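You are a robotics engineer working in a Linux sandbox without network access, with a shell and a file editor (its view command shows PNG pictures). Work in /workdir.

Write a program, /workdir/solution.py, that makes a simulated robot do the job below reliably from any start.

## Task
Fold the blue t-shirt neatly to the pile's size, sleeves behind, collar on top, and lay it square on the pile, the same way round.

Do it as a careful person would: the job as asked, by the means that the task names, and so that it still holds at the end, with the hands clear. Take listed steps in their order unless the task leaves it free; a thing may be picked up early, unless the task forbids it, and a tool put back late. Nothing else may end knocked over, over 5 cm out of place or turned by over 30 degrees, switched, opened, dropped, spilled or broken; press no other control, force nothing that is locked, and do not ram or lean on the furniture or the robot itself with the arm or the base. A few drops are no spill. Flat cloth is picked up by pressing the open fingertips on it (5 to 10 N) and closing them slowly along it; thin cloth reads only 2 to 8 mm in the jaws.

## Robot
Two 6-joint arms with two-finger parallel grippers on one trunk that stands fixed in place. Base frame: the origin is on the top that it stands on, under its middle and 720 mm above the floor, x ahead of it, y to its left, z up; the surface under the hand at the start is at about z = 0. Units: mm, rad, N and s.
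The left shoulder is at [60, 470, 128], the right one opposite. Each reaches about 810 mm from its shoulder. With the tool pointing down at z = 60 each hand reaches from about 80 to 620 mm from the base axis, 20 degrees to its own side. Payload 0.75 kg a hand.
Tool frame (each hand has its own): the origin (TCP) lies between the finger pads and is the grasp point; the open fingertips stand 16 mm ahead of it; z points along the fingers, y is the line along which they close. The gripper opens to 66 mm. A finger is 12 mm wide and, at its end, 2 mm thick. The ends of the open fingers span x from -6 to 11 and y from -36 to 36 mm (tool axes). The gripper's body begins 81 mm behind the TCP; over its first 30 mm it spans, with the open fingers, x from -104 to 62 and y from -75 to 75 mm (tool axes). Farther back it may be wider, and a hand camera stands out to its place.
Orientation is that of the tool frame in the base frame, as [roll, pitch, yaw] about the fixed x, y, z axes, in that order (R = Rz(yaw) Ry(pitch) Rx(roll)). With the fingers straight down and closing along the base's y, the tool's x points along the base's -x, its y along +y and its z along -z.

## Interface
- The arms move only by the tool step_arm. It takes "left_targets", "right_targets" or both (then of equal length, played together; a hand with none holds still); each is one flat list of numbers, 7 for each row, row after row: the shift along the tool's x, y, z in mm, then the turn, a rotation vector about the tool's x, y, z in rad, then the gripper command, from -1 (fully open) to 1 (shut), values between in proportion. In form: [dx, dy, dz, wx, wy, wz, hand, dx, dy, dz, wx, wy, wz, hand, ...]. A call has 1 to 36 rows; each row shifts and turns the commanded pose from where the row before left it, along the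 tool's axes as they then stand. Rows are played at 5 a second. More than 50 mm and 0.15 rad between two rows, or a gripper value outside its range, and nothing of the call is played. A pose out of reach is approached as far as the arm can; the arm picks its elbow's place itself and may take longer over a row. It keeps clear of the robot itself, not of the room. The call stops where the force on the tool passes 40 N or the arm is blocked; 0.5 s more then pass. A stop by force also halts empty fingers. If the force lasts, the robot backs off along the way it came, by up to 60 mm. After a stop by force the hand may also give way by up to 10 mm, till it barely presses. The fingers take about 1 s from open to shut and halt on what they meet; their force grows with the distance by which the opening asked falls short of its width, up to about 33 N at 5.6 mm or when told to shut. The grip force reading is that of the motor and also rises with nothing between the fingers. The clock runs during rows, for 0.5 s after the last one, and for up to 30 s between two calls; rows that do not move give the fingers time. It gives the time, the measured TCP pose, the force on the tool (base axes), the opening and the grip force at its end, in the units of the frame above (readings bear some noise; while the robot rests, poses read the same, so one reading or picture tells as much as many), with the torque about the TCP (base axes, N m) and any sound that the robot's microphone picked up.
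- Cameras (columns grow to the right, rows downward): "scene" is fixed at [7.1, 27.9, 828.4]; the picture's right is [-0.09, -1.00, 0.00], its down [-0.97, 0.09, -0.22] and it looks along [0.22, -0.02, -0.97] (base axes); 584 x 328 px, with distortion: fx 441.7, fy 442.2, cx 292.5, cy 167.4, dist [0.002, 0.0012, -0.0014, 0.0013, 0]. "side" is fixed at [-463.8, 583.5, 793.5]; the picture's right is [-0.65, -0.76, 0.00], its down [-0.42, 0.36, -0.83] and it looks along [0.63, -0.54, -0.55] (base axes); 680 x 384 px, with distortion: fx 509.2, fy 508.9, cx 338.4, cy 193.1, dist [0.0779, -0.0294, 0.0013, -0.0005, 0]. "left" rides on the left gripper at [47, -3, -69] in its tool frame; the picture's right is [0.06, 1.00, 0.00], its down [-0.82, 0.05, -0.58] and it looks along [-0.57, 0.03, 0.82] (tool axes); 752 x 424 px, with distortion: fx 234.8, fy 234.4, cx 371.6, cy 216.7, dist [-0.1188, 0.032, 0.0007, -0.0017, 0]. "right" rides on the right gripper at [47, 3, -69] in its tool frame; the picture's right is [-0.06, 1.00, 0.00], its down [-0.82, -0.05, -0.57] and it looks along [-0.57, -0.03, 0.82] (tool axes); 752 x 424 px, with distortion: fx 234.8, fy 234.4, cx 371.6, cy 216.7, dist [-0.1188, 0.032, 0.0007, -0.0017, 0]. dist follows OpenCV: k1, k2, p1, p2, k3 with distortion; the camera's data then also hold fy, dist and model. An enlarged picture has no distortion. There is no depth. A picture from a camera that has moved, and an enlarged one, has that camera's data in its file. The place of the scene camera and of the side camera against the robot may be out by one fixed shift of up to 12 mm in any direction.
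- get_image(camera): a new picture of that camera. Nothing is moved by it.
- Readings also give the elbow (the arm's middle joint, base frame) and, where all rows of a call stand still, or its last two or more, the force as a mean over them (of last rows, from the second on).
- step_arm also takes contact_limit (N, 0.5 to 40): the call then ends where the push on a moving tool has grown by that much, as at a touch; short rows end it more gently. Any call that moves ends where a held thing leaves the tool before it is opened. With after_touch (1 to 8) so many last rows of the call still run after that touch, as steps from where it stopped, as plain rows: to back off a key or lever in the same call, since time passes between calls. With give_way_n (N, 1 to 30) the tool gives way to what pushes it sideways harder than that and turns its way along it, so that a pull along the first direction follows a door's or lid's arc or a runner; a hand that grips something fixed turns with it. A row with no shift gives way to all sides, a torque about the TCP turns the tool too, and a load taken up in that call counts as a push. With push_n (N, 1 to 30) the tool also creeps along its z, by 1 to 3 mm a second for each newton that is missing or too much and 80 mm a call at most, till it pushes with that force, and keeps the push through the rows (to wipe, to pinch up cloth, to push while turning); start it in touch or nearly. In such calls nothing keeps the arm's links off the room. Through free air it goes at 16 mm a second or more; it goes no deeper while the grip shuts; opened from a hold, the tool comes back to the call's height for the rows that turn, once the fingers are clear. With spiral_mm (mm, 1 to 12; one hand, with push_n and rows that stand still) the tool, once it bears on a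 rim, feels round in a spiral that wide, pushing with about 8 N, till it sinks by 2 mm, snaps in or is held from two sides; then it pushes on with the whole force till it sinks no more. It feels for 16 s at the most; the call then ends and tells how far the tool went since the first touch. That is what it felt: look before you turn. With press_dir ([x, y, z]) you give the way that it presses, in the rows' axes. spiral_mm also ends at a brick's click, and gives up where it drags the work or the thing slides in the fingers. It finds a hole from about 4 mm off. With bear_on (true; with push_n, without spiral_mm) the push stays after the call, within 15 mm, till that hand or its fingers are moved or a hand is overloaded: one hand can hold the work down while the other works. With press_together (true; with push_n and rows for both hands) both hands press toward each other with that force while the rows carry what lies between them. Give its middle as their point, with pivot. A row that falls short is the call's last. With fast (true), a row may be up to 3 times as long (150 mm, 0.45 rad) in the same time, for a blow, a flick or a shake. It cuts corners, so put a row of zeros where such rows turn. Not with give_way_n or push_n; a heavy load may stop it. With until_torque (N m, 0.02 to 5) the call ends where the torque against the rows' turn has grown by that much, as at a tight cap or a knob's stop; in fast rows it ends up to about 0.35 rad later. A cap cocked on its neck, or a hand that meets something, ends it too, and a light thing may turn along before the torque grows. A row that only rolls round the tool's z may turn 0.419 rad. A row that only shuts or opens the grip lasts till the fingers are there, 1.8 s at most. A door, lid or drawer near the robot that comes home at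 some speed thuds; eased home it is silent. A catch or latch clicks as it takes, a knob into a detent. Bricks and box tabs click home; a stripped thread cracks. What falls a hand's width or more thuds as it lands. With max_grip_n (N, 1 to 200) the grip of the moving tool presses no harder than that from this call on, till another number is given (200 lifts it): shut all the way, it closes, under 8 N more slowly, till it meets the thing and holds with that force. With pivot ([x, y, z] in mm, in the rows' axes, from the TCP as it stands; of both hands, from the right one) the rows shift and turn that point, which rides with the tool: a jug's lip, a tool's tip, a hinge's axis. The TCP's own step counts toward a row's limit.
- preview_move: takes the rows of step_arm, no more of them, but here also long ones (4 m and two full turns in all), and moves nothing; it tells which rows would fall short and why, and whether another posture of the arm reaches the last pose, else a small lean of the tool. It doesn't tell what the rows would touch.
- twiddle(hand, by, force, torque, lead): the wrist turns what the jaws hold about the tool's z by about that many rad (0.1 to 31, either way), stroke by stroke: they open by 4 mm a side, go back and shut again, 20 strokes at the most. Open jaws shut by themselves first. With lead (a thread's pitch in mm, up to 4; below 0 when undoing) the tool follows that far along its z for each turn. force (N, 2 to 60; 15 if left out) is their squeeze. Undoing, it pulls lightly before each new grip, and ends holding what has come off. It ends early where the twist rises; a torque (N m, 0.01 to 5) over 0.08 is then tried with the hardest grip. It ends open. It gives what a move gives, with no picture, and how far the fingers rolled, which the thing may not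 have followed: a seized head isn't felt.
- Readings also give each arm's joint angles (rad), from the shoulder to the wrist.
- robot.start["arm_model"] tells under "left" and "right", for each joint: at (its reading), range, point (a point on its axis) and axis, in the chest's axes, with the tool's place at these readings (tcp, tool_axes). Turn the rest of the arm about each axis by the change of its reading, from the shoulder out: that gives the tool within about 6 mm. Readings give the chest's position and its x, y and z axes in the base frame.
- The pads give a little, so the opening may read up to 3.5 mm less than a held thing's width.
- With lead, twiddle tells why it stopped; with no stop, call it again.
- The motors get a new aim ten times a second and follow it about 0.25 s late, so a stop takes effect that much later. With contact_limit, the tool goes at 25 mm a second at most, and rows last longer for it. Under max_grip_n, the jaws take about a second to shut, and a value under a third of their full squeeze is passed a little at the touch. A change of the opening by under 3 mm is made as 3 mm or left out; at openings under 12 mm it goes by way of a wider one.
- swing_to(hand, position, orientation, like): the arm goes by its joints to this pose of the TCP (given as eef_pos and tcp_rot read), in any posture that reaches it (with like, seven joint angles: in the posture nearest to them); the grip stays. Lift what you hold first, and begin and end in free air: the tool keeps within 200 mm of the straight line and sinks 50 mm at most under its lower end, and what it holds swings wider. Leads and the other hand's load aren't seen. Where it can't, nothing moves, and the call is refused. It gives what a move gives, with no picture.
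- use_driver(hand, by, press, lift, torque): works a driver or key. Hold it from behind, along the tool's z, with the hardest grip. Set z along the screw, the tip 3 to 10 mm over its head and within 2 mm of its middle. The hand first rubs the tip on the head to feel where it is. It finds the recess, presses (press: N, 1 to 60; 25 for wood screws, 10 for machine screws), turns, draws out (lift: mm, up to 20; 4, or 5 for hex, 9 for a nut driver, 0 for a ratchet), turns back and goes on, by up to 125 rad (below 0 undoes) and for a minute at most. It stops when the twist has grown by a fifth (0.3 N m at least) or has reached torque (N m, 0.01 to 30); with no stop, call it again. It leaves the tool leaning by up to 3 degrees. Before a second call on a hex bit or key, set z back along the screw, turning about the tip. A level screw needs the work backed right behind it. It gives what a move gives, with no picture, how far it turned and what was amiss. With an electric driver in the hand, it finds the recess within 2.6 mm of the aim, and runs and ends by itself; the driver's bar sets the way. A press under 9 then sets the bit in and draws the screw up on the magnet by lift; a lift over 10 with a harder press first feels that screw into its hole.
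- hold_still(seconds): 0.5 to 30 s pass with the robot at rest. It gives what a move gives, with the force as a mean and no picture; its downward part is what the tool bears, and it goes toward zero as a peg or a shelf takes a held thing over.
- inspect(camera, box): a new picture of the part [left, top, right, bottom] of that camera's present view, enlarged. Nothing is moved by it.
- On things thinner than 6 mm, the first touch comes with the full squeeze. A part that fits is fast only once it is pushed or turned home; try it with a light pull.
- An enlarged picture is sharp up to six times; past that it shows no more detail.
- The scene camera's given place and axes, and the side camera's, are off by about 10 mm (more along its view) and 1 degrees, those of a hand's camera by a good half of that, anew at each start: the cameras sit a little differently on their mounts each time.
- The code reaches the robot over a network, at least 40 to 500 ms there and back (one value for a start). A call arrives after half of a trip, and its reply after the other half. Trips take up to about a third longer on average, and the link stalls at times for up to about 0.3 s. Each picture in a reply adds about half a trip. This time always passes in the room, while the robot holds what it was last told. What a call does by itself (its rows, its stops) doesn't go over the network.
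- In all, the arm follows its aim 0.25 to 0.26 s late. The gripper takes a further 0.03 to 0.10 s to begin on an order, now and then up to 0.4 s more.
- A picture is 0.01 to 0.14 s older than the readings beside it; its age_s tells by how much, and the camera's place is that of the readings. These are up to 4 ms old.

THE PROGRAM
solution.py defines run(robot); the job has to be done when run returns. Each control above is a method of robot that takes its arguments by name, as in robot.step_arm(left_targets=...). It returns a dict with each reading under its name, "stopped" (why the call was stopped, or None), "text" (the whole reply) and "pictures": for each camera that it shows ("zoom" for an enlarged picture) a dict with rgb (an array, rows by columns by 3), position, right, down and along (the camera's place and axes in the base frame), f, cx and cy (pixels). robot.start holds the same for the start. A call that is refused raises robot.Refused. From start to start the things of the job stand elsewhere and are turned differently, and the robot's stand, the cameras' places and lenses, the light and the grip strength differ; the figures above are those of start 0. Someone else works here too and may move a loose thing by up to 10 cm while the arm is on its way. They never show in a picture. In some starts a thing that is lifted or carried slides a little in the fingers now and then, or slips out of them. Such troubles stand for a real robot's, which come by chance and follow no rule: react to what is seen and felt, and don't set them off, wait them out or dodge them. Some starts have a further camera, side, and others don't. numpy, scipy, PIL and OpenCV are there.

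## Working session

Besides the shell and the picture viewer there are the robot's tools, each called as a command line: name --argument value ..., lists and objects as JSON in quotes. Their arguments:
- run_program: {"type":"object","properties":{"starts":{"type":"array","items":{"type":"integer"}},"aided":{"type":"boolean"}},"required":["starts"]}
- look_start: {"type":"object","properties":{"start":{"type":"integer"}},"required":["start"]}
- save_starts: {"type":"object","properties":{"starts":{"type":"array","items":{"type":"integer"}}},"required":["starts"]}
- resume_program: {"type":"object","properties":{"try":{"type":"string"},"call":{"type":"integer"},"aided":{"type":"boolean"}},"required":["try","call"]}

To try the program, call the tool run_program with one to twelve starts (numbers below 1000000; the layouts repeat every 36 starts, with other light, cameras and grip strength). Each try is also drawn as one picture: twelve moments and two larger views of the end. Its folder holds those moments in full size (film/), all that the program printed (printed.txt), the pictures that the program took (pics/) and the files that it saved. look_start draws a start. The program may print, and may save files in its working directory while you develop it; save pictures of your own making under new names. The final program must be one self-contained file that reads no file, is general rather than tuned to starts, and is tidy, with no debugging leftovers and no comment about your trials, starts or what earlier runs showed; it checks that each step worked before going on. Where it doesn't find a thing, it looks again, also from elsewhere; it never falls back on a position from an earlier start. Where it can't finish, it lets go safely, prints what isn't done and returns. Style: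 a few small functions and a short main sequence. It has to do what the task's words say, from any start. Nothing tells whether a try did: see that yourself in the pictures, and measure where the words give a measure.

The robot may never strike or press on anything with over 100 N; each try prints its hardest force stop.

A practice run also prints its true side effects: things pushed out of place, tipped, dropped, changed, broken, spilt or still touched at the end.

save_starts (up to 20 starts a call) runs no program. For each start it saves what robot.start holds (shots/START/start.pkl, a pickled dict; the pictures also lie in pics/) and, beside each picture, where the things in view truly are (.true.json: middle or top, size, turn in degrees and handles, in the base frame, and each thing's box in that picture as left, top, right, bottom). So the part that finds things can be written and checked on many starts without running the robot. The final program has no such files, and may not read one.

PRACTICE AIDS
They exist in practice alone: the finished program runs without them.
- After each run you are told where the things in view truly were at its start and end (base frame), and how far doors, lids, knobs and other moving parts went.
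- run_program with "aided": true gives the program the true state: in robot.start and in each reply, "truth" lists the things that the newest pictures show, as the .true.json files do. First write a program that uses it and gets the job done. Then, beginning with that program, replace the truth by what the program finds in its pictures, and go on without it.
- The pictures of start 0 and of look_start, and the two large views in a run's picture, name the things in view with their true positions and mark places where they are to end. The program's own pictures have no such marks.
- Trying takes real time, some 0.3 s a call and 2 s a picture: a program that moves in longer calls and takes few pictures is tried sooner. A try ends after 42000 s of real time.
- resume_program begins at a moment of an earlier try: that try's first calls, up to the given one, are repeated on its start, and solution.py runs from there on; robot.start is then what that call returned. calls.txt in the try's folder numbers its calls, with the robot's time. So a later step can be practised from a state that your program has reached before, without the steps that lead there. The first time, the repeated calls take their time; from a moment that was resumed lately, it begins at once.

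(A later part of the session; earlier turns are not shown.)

View /workdir/view/a.png

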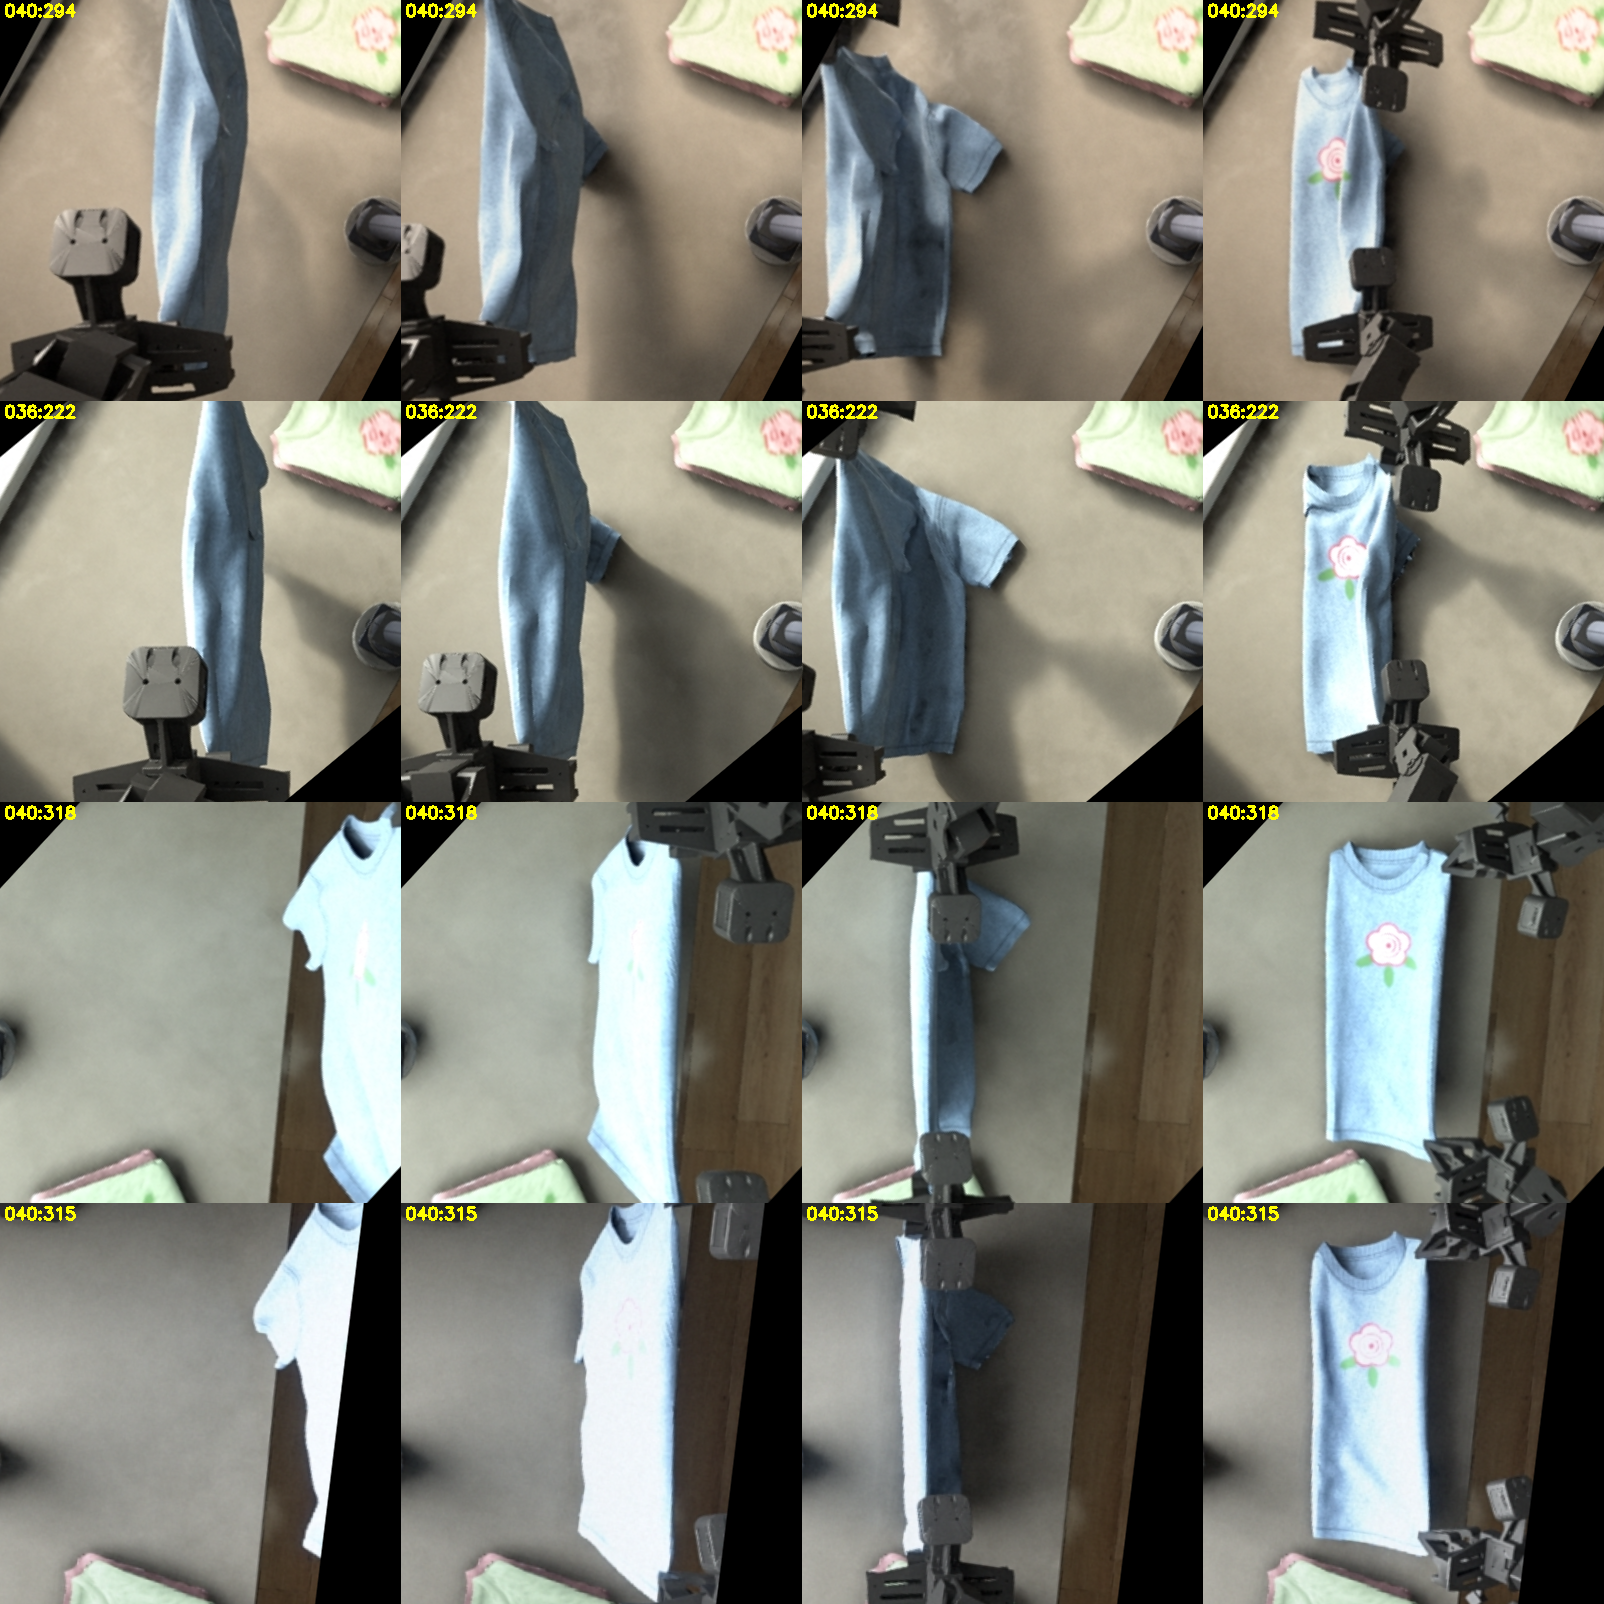

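```bash
cd /workdir; ls; ls runs | tail -15; wc -l dev/core.py
```

```text
dev
pics
runs
shots
solution.py
start0
view
039_start280
039_start281
039_start282
040_start292
040_start293
040_start294
040_start306
040_start308
040_start309
040_start315
040_start316
040_start317
040_start318
040_start319
040_start321
848 dev/core.py
```

```bash
cd /workdir/dev; sed -n 1,430p core.py
```

```text
"""Fold the crumpled blue t-shirt and lay it on the pile.

The shirt is lifted by its cuffs and spread, taken again at the hem and at a shoulder, laid down
to and fro so that both sides and sleeves fold behind, picked up across its middle and laid doubled
on the pile. Lengths are in mm and angles in rad, in the base frame unless a Frame is named.
"""
from collections import namedtuple
from contextlib import suppress

import cv2
import numpy as np
from scipy.ndimage import binary_dilation, binary_erosion, binary_fill_holes
from scipy.spatial.transform import Rotation

HANDS = ("left", "right")
SIDE = {"left": 1, "right": -1}
ARM_ROOT = {hand: np.array([60.0, 470 * SIDE[hand], 128]) for hand in HANDS}
REACH, TO_TIPS = 782, 12
OPEN, SHUT, KEEP = 66, 0, np.nan

# The spread shirt: u across from its middle, v from the collar down to the hem.
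HALF_SHIRT = [(0, 8), (30, 6), (53, 0), (140, 43), (247, 100), (199, 180), (157, 171), (157, 422)]
SHIRT = HALF_SHIRT + [(-u, v) for u, v in HALF_SHIRT[::-1]]
STRIP_WIDTH, STRIP_LENGTH, FOLDED_LENGTH = 178, 422, 229

# The crumpled shirt from above: u runs from the cuff at one end to the cuff at the other.
HEAP = [(238, 22), (208, 51), (195, 46), (148, 56), (112, 73), (85, 61), (61, 70), (38, 52), (37, 13),
        (25, 5), (5, 4), (-6, -18), (8, -29), (11, -38), (-7, -83), (17, -107), (44, -97), (61, -103),
        (133, -69), (161, -84), (189, -60), (196, -46), (249, -22)]

# A place to pinch: its point on an outline, the way that the hand faces there, the hand's lean and opening,
# the part of the outline (middle, half size) by which it is found, and how far (mm, rad) it may be from a guess.
Grip = namedtuple("Grip", "name outline point facing lean jaws spot size doubt z")
CUFFS = (Grip("the first cuff", HEAP, (8, -14), (1, 0), 0.3, 50, (8, -14), (90, 100), (110, 0.15), 18),
         Grip("the second cuff", HEAP, (230, -10), (-1, 0), 0.3, 44, (230, -10), (90, 100), (110, 0.15), 8))
HEM = Grip("the hem", SHIRT, (96, 401), (0, -1), 0.25, 60, (130, 415), (85, 60), (75, 0.6), 5)
SHOULDER = Grip("the shoulder", SHIRT, (96, 36), (0, 1), 0.2, 46, (62, 8), (80, 50), (36, 0.2), 6)

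# The rim of the pile's top (u, v from its middle toward the collar, z); its print is a hole in the outline.
HALF_RIM = [(0, 95, 30), (19, 96, 31), (37, 100, 32), (52, 104, 31), (64, 94, 33), (79, 89, 33), (90, 82, 33),
            (89, 44, 37), (87, 0, 39), (85, -55, 38), (83, -92, 36), (77, -104, 33), (54, -108, 33), (0, -112, 32)]
RIM = np.array(HALF_RIM + [(-u, v, z) for u, v, z in HALF_RIM[-2::-1]], float)
HALF_PILE = [corner[:2] for corner in HALF_RIM] + [(0, -69), (21, -60), (30, -39), (21, -18), (0, -9)]
PILE = HALF_PILE + [(-u, v) for u, v in HALF_PILE[::-1]]
PILE_SIZE, RIM_LEVEL, PILE_TOP = (189, 224), 35, 42

# Views of the pile for the hand beside it and for the other: distance, slant outward and sideways, turn of the hand.
NEAR_VIEWS = [(340, 0, 0, 0), (200, 0, 0.2, -1.8), (200, -0.15, 0, 0), (200, 0, -0.25, 1.8), (340, 0, -0.2, 1.8)]
FAR_VIEWS = [(340, 0.65, -0.3, -1.8), (340, 0.9, 0, 0), (200, 0.9, -0.3, 0), (200, 0.65, 0, 1.5), (340, 0.6, 0, 1.8)]

# By how much each joint and two tilts of the tool are usually misread.
USUAL_OFFSETS = np.radians([0.9, 0.25, 0.3, 2.3, 2.3, 2.5, 0.5, 0.5])


class Trouble(Exception):
    """A step has not worked and the job cannot go on."""


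# ---------------------------------------------------------------- geometry

def unit(angle):
    return np.array([np.cos(angle), np.sin(angle)])


def heading(vector):
    return np.arctan2(vector[1], vector[0])


def left_of(vector):
    return np.array([-vector[1], vector[0]])


def wrap(angle, around=0.0, period=2 * np.pi):
    return around + (angle - around + period / 2) % period - period / 2


class Frame:
    """Axes on the table with v along angle; u lies to its right, or to its left if flip is -1."""

    def __init__(self, origin, angle, flip=1):
        self.origin, self.angle, self.flip = np.array(origin, float), angle, flip
        self.v = unit(angle)
        self.u = -flip * left_of(self.v)

    def at(self, points):
        return self.origin + np.asarray(points, float) @ [self.u, self.v]

    def inside(self, xy):
        return (np.asarray(xy) - self.origin) @ np.transpose([self.u, self.v])

    def pinned(self, point, xy, turn=0.0):
        """This frame turned and shifted so that its own point comes to lie at xy."""
        angle = self.angle + turn
        return Frame(xy - Frame((0, 0), angle, self.flip).at(point), angle, self.flip)


# ---------------------------------------------------------------- arms

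def aim(xy=(KEEP, KEEP), z=KEEP, yaw=KEEP, lean=(KEEP, KEEP), jaws=KEEP):
    """A goal for one hand. It faces along yaw, closes across that, and its fingers tilt toward lean."""
    return np.array([*xy, z, yaw, *lean, jaws], float)


def tilt(lean):
    return Rotation.from_rotvec(np.asarray(lean) @ [[0, -1, 0], [1, 0, 0]])


def orientation(lean, yaw):
    return tilt(lean) * Rotation.from_euler("yz", [np.pi, yaw])


def posture(hand, wrists):
    """For each place of the wrist: the upper arm's angle from upright and the forearm's direction."""
    arm = wrists - ARM_ROOT[hand]
    length, level = np.linalg.norm(arm, axis=1), np.linalg.norm(arm[:, :2], axis=1)
    slope, bend = np.arctan2(level, arm[:, 2]), np.arccos(np.minimum(length / 606, 1))
    return slope - bend, np.c_[arm[:, :2] * (np.sin(slope + bend) / level)[:, None], np.cos(slope + bend)]


def joints(hand, position, rotation):
    """Points and axes of the arm's six joints at a tool pose, and of two tilts of the tool itself."""
    root, (tool_x, tool_y, fingers) = ARM_ROOT[hand], rotation.apply(np.eye(3))
    wrist, tips = position - 200 * fingers, position + 16 * fingers
    forearm = posture(hand, wrist[None])[1][0]
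    across = (*left_of(unit(heading(wrist - root))), 0)
    axes = np.array([(0, 0, 1), across, across, forearm, np.cross(forearm, fingers), fingers, tool_x, tool_y])
    points = np.array([root, root, wrist - 300 * forearm, wrist, wrist, wrist, tips, tips])
    return points, axes / np.linalg.norm(axes, axis=1)[:, None]


def joint_angles(hand, position, rotation):
    """The angles of the joints that carry weight, in the order of joints()."""
    fingers = rotation.apply([0, 0, 1])
    wrist = position - 200 * fingers
    (upper_arm,), (forearm,) = posture(hand, wrist[None])
    elbow, pitch = np.arccos(forearm[2]) - upper_arm, np.arccos(forearm @ fingers)
    return np.array([heading(wrist - ARM_ROOT[hand]), upper_arm, elbow, 0, pitch, 0, 0, 0])


def trailing(angles):
    """How far each joint trails its command, going back and forth; the shoulder's way back is against the load."""
    reach = np.sin(angles[1]) + np.sin(angles[1] + angles[2])
    return np.radians([[-0.1, -0.1 - 0.42 * reach ** 2, -0.7, 0, -0.4, 0, 0, 0], [0.1, 0.5, 0.3, 0, 0.2, 0, 0, 0]])


def displaced(hand, pose, offsets):
    """The tool pose that results when the joints are turned by small offsets."""
    (position, rotation), (points, axes) = pose, joints(hand, *pose)
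    turns = axes * offsets[:, None]
    return position + np.cross(turns, position - points).sum(0), Rotation.from_rotvec(turns.sum(0)) * rotation


def from_pole(points):
    """The distance from the axis of the camera pole, which leans back between the arms."""
    return np.hypot(points[..., 0] + np.interp(points[..., 2], [55, 425], [0, 117]), points[..., 1])


def strain(hand, goal, leans):
    """How far each lean is from what the arm can do at a goal without meeting its own stand.
    A straight wrist, at which the arm may stall, counts a little too."""
    root = ARM_ROOT[hand]
    wrist, body, bulge = (goal[:3] + tilt(leans).apply((*ahead * unit(goal[3]), up))
                          for ahead, up in ((0, 200), (24, 69), (37, 56)))
    (upper_arm, forearm), fingers = posture(hand, wrist), (goal[:3] - wrist) / 200
    straightness = (forearm * fingers).sum(1)
    excess = [np.linalg.norm(wrist - root, axis=1) - 594,
              300 * (upper_arm - 1.39),
              200 * (np.cos(2.08) - straightness),
              10 * (0.27 + fingers[:, 2] - forearm[:, 2] * straightness),
              45 - ((wrist - root)[:, :2] * (1, -SIDE[hand])).max(1),
              175 - np.linalg.norm(bulge - (*root[:2], 61), axis=1),
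              130 - from_pole(body),
              93 - from_pole(wrist - forearm * np.arange(0, 200, 40)[:, None, None]).min(0)]
    return np.maximum(excess, 0).sum(0)


def nearest_lean(hand, goal):
    """The goal's lean, or the nearest one that the arm can take; the fingers go level only if they must."""
    lean = goal[4:6]
    if strain(hand, goal, lean[None])[0] > 0:
        for spacing in (0.1, 0.01):
            leans = lean + spacing * np.mgrid[-16:17, -16:17].reshape(2, -1).T
            change, flat = np.linalg.norm(leans - goal[4:6], axis=1), np.linalg.norm(leans, axis=1) - 1.3
            lean = leans[np.argmin(strain(hand, goal, leans) + change + 4 * np.maximum(flat, 0))]
    return lean


def into_reach(hand, xy, z):
    """The least level shift that brings a place within the hand's reach."""
    back, above = ARM_ROOT[hand][:2] - xy, max(z - ARM_ROOT[hand][2], 112)
    return back * max(0, 1 - np.sqrt(REACH ** 2 - above ** 2) / np.linalg.norm(back))


def tool_pose(hand, goal):
    return goal[:3], orientation(nearest_lean(hand, goal), goal[3])


def levelled(hand, goal):
    """The goal turned so that the hand faces the way it has to lean, which keeps both fingertips level."""
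    lean = nearest_lean(hand, goal)
    return aim(goal[:2], goal[2], heading(lean), lean, goal[6])


def jaw_command(opening):
    return float(np.clip(1 - 2 * opening / OPEN, -1, 1))


class Arms:
    """Moves the hands through goals. Readings and commands differ from the real poses by the joints' offsets."""

    def __init__(self, robot):
        self.robot, self.readings = robot, robot.start
        self.goal, self.sent, self.angles, self.lead = {}, {}, {}, {}
        self.offsets, self.mounts = {hand: np.zeros(8) for hand in HANDS}, {hand: [] for hand in HANDS}
        for hand in HANDS:
            self.take_measured(hand, self.opening(hand))

    def read_pose(self, hand):
        return np.array(self.readings[hand + "_eef_pos"]), Rotation.from_euler("xyz", self.readings[hand + "_tcp_rot"])

    def pose(self, hand):
        return displaced(hand, self.read_pose(hand), self.offsets[hand])

    def opening(self, hand):
        return self.readings[hand + "_gripper_width"]

    def holds(self, hand):
        return 1 < self.opening(hand) < 15

    def take_measured(self, hand, jaws):
        self.sent[hand], (position, rotation) = self.read_pose(hand), self.pose(hand)
        self.angles[hand], self.lead[hand] = joint_angles(hand, position, rotation), np.zeros(8)
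        fingers = rotation.apply([0, 0, 1])
        lean = unit(heading(fingers)) * np.arccos(np.clip(-fingers[2], -1, 1))
        yaw = heading((tilt(lean).inv() * rotation).apply([-1, 0, 0]))
        self.goal[hand] = aim(position[:2], position[2], wrap(yaw, heading(position - ARM_ROOT[hand])), lean, jaws)

    def command(self, hand, goal):
        """The pose to send for a goal: it allows for the offsets and leads each joint the way that it moves."""
        pose = tool_pose(hand, goal)
        angles = joint_angles(hand, *pose)
        self.lead[hand] = np.clip(self.lead[hand] + 4 * wrap(angles - self.angles[hand]), *trailing(angles))
        self.angles[hand] = angles
        return displaced(hand, pose, self.lead[hand] - self.offsets[hand])

    def true_up(self, hand):
        """Make the next move good what the hand has sagged; in height alone if the cloth may be pulling at it."""
        position, rotation = displaced(hand, self.read_pose(hand), self.lead[hand])
        if self.goal[hand][6] == SHUT:
            position[:2], rotation = self.sent[hand][0][:2], self.sent[hand][1]
        self.sent[hand] = position, rotation

    def true_up_together(self):
        """Make the next move good what both hands have trailed, except along the cloth that they hold between them."""
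        gaps = {hand: displaced(hand, self.read_pose(hand), self.lead[hand])[0] - self.sent[hand][0] for hand in HANDS}
        between = self.sent["left"][0] - self.sent["right"][0]
        pull = between * (between @ (gaps["left"] - gaps["right"])) / (2 * between @ between)
        for hand in HANDS:
            self.sent[hand] = self.sent[hand][0] + gaps[hand] - SIDE[hand] * pull, self.sent[hand][1]

    def plan(self, leg, hands, step):
        """Rows that lead the hands to the goals of one leg, each with the pose where it ends."""
        start = dict(self.goal)
        for hand in set(hands) & set(leg):
            goal = self.goal[hand] = np.where(np.isnan(leg[hand]), start[hand], leg[hand])
            goal[:2] += into_reach(hand, goal[:2], goal[2])
            goal[3] = wrap(goal[3], heading(goal[:2] - ARM_ROOT[hand][:2]))
        ways = {hand: self.goal[hand] - start[hand] for hand in hands}
        count = max(max(np.linalg.norm(way[:3]) / leg.get("step", step), np.linalg.norm(way[3:6]) / 0.13)
                    for way in ways.values())
        for share in np.linspace(0, 1, max(int(np.ceil(count)), leg.get("rows", 1)) + 1)[1:]:
            poses = {hand: self.command(hand, start[hand] + ways[hand] * share) for hand in hands}
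            steps = {hand: (position - self.sent[hand][0], (self.sent[hand][1].inv() * rotation).as_rotvec())
                     for hand, (position, rotation) in poses.items()}
            parts = 1 + int(max(max(np.linalg.norm(shift) / 49.5, np.linalg.norm(turn) / 0.149)
                                for shift, turn in steps.values()))
            for _ in range(parts):
                row = {}
                for hand, (shift, turn) in steps.items():
                    position, rotation = self.sent[hand]
                    row[hand] = [*rotation.inv().apply(shift / parts), *turn / parts, jaw_command(self.goal[hand][6])]
                    self.sent[hand] = position + shift / parts, rotation * Rotation.from_rotvec(turn / parts)
                yield row, dict(self.sent)

    def move(self, *legs, step=45, **options):
        """Play legs like {hand: aim(...)}; a leg may also name its "step" in mm or its least number of "rows"."""
        hands = [hand for hand in HANDS if any(hand in leg for leg in legs)]
        rows = [row for leg in legs for row in self.plan(leg, hands, step)]
        for first in range(0, len(rows), 36):
            batch = rows[first:first + 36]
            targets = {hand + "_targets": [float(x) for row, _ in batch for x in row[hand]] for hand in hands}
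            self.readings = self.robot.step_arm(**targets, **options)
            short = max(np.linalg.norm(self.read_pose(hand)[0] - batch[-1][1][hand][0]) for hand in hands) > 55
            if self.readings["stopped"] or short:
                for hand in hands:
                    self.take_measured(hand, self.goal[hand][6])
                raise Trouble(self.readings["stopped"] or "an arm fell short of its goal")
        for hand in hands:
            self.true_up(hand)

    def open_jaws(self, openings):
        """Settle, then open the fingers in a row of their own, which lasts till they are there."""
        self.move({hand: aim() for hand in openings})
        self.readings = self.robot.step_arm(**{hand + "_targets": [0.0] * 6 + [jaw_command(jaws)]
                                               for hand, jaws in openings.items()})
        for hand, jaws in openings.items():
            self.goal[hand][6] = jaws
            self.true_up(hand)

    def rise(self, hands, z):
        low = [hand for hand in hands if self.goal[hand][2] < z]
        if low:
            self.move({hand: aim(z=z) for hand in low})

    def park(self, hands=HANDS):
        self.rise(hands, 170)
        self.move({hand: aim((215, 370 * SIDE[hand]), 320, -SIDE[hand] * np.pi / 2, (0, -0.22 * SIDE[hand]), OPEN)
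                   for hand in hands})

    def let_go(self, hands, away=(0, 0)):
        """Open a little, so that the fingers do not spread the cloth, and draw them out of it."""
        goals = {hand: self.goal[hand] for hand in hands}
        self.open_jaws(dict.fromkeys(hands, 30))
        self.move(dict({hand: aim(goal[:2] + away, goal[2] + 45) for hand, goal in goals.items()}, step=25),
                  {hand: aim(z=max(130, goal[2] + 60)) for hand, goal in goals.items()})

    def put_down(self):
        holding = [hand for hand in HANDS if self.goal[hand][6] == SHUT]
        if holding:
            with suppress(Trouble):
                self.move({hand: aim(z=min(self.goal[hand][2], 90)) for hand in holding}, step=30)
            self.let_go(holding)

    def press_and_shut(self, hands, force):
        """Press the open fingertips down and shut them, a second time if the squeeze has stayed weak."""
        down = np.mean([self.pose(hand)[1].inv().apply([0, 0, -1]) for hand in hands], 0)
        self.move(dict({hand: aim() for hand in hands}, rows=7), {hand: aim(jaws=SHUT) for hand in hands},
                  push_n=force, press_dir=(down / np.linalg.norm(down)).tolist(), max_grip_n=25)
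        for hand in hands:
            self.goal[hand][2] = self.pose(hand)[0][2]
        weak = [hand for hand in hands if self.readings[hand + "_grip_force"] < 15]
        if weak:
            self.move(dict({hand: aim() for hand in weak}, rows=2), max_grip_n=18)

    def pinch(self, goals, what, thickness=1, force=7, farther=3):
        """Pinch up the cloth under the goals. A grip thinner than thickness is spread out again and tried harder."""
        goals = {hand: levelled(hand, goal) for hand, goal in goals.items()}
        for attempt in range(4):
            self.move(dict(goals, rows=3), step=25)
            self.move({hand: aim(goal[:2] + unit(goal[3]) * farther * attempt) for hand, goal in goals.items()},
                      {hand: aim(z=23) for hand in goals}, step=10)
            self.press_and_shut(goals, force + 2 * attempt)
            goals = {hand: goal for hand, goal in goals.items()
                     if not self.holds(hand) or (self.opening(hand) < thickness and attempt < 2)}
            if not goals:
                return
            self.open_jaws({hand: goal[6] for hand, goal in goals.items()})
        raise Trouble("the fingers got no hold of " + what)

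    def carry(self, *legs, step=45):
        """Move, and check that every hand that held the shirt still does."""
        holding = [hand for hand in HANDS if self.goal[hand][6] == SHUT]
        self.move(*legs, step=step)
        if not all(self.holds(hand) for hand in holding):
            raise Trouble("the shirt slipped out of the fingers")


# ---------------------------------------------------------------- seeing

def project(camera, points):
    rays = np.asarray(points, float) - camera["position"]
    depth = np.maximum(rays @ camera["along"], 1e-3)
    x, y = rays @ camera["right"] / depth, rays @ camera["down"] / depth
    k1, k2, p1, p2 = camera["dist"][:4]
    r2 = np.minimum(x * x + y * y, 9)
    gain = 1 + k1 * r2 + k2 * r2 * r2
    return np.stack([camera["f"] * (x * gain + 2 * p1 * x * y + p2 * (r2 + 2 * x * x)) + camera["cx"],
                     camera["fy"] * (y * gain + p1 * (r2 + 2 * y * y) + 2 * p2 * x * y) + camera["cy"]], -1)


def blue(view):
    """+1 on the shirt and -1 off it, with the table as the measure of grey. Glare goes with what it blends into."""
    r, g, b = np.log(view.rgb + 12).transpose(2, 0, 1)
    b, g, white = b - r, g - r, view.rgb.min(2)
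    glare = white > 0.8 * np.percentile(white, 99.9)
    table = (np.abs(b + 0.12) < 0.24) & (np.abs(g - 0.42 * b) < 0.08) & (white > 50) & ~glare
    if table.any():
        b, g = b - np.percentile(b[table], 35), g - np.percentile(g[table], 35)
    shirt = binary_erosion((b > 0.33) & (g > 0.12) & (b > g), iterations=2)
    other = ~binary_fill_holes(binary_dilation(glare | ((b > 0.22) & (g > 0.06) & (b > g))))
    return np.where(cv2.watershed(np.uint8(view.rgb), np.int32(shirt + 2 * other)) == 1, 1, -1)


def blue_or_glare(view):
    return np.where(view.rgb[..., 2] > 0.95 * view.rgb.max(), 1, blue(view))


def pale(view):
    """Up to +1 where it is lighter and greener than round about, like the pile's top, and down to -1."""
    rgb = cv2.blur(view.rgb, (3, 3))
    light = np.log((rgb.min(2) + 20) / (265 - rgb.min(2))) + rgb @ np.float32([-1, 2, -1]) / 50
    around = np.ones([int(56 * view.camera["f"] / (view.camera["position"][2] - view.z)) | 1] * 2)
    high = cv2.dilate(np.where(view.clear, light, -9), around)
    low = cv2.erode(np.where(view.clear, light, 9), around)
    return np.clip(2 * (2 * light - high - low) / (np.abs(high - low) + 0.5), -1, 1)


def fingertips(pose, opening):
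    return pose[0] + pose[1].apply([(6, side * opening / 2, 16) for side in (-1, 1)])


def mount_error(camera, pose, opening):
    """How far a hand's camera sits from its given place, judged by where it sees the dark fingertips; [] if unclear."""
    tips = fingertips(pose, opening)
    grey, expected, offsets = np.log(camera["rgb"].mean(2, dtype=np.float32) + 20), project(camera, tips), []
    for side, tip in zip((-1, 1), expected):
        wedge = np.ones((61, 61), np.float32)
        cv2.fillPoly(wedge, [np.array([(0, 0), (60, 30), (60, 70), (18, 70), (-4, 16)]) * (side, 1) + (30, 20)], 0)
        around = cv2.getRectSubPix(grey, (121, 121), (tip[0], tip[1] + 10))
        _, score, _, at = cv2.minMaxLoc(cv2.matchTemplate(around, wedge, cv2.TM_CCOEFF_NORMED))
        if score < 0.72:
            return []
        offsets += [at[0] - 30, at[1] - 30]
    slopes = [(project(camera, tips - axis) - expected).ravel() for axis in pose[1].apply(np.eye(3))]
    return [np.linalg.lstsq(np.transpose(slopes), offsets, rcond=None)[0]]


class View:
    """A new picture, read on a level plane: +1 on the colour sought, -1 off it, 0 where it does not tell."""
```

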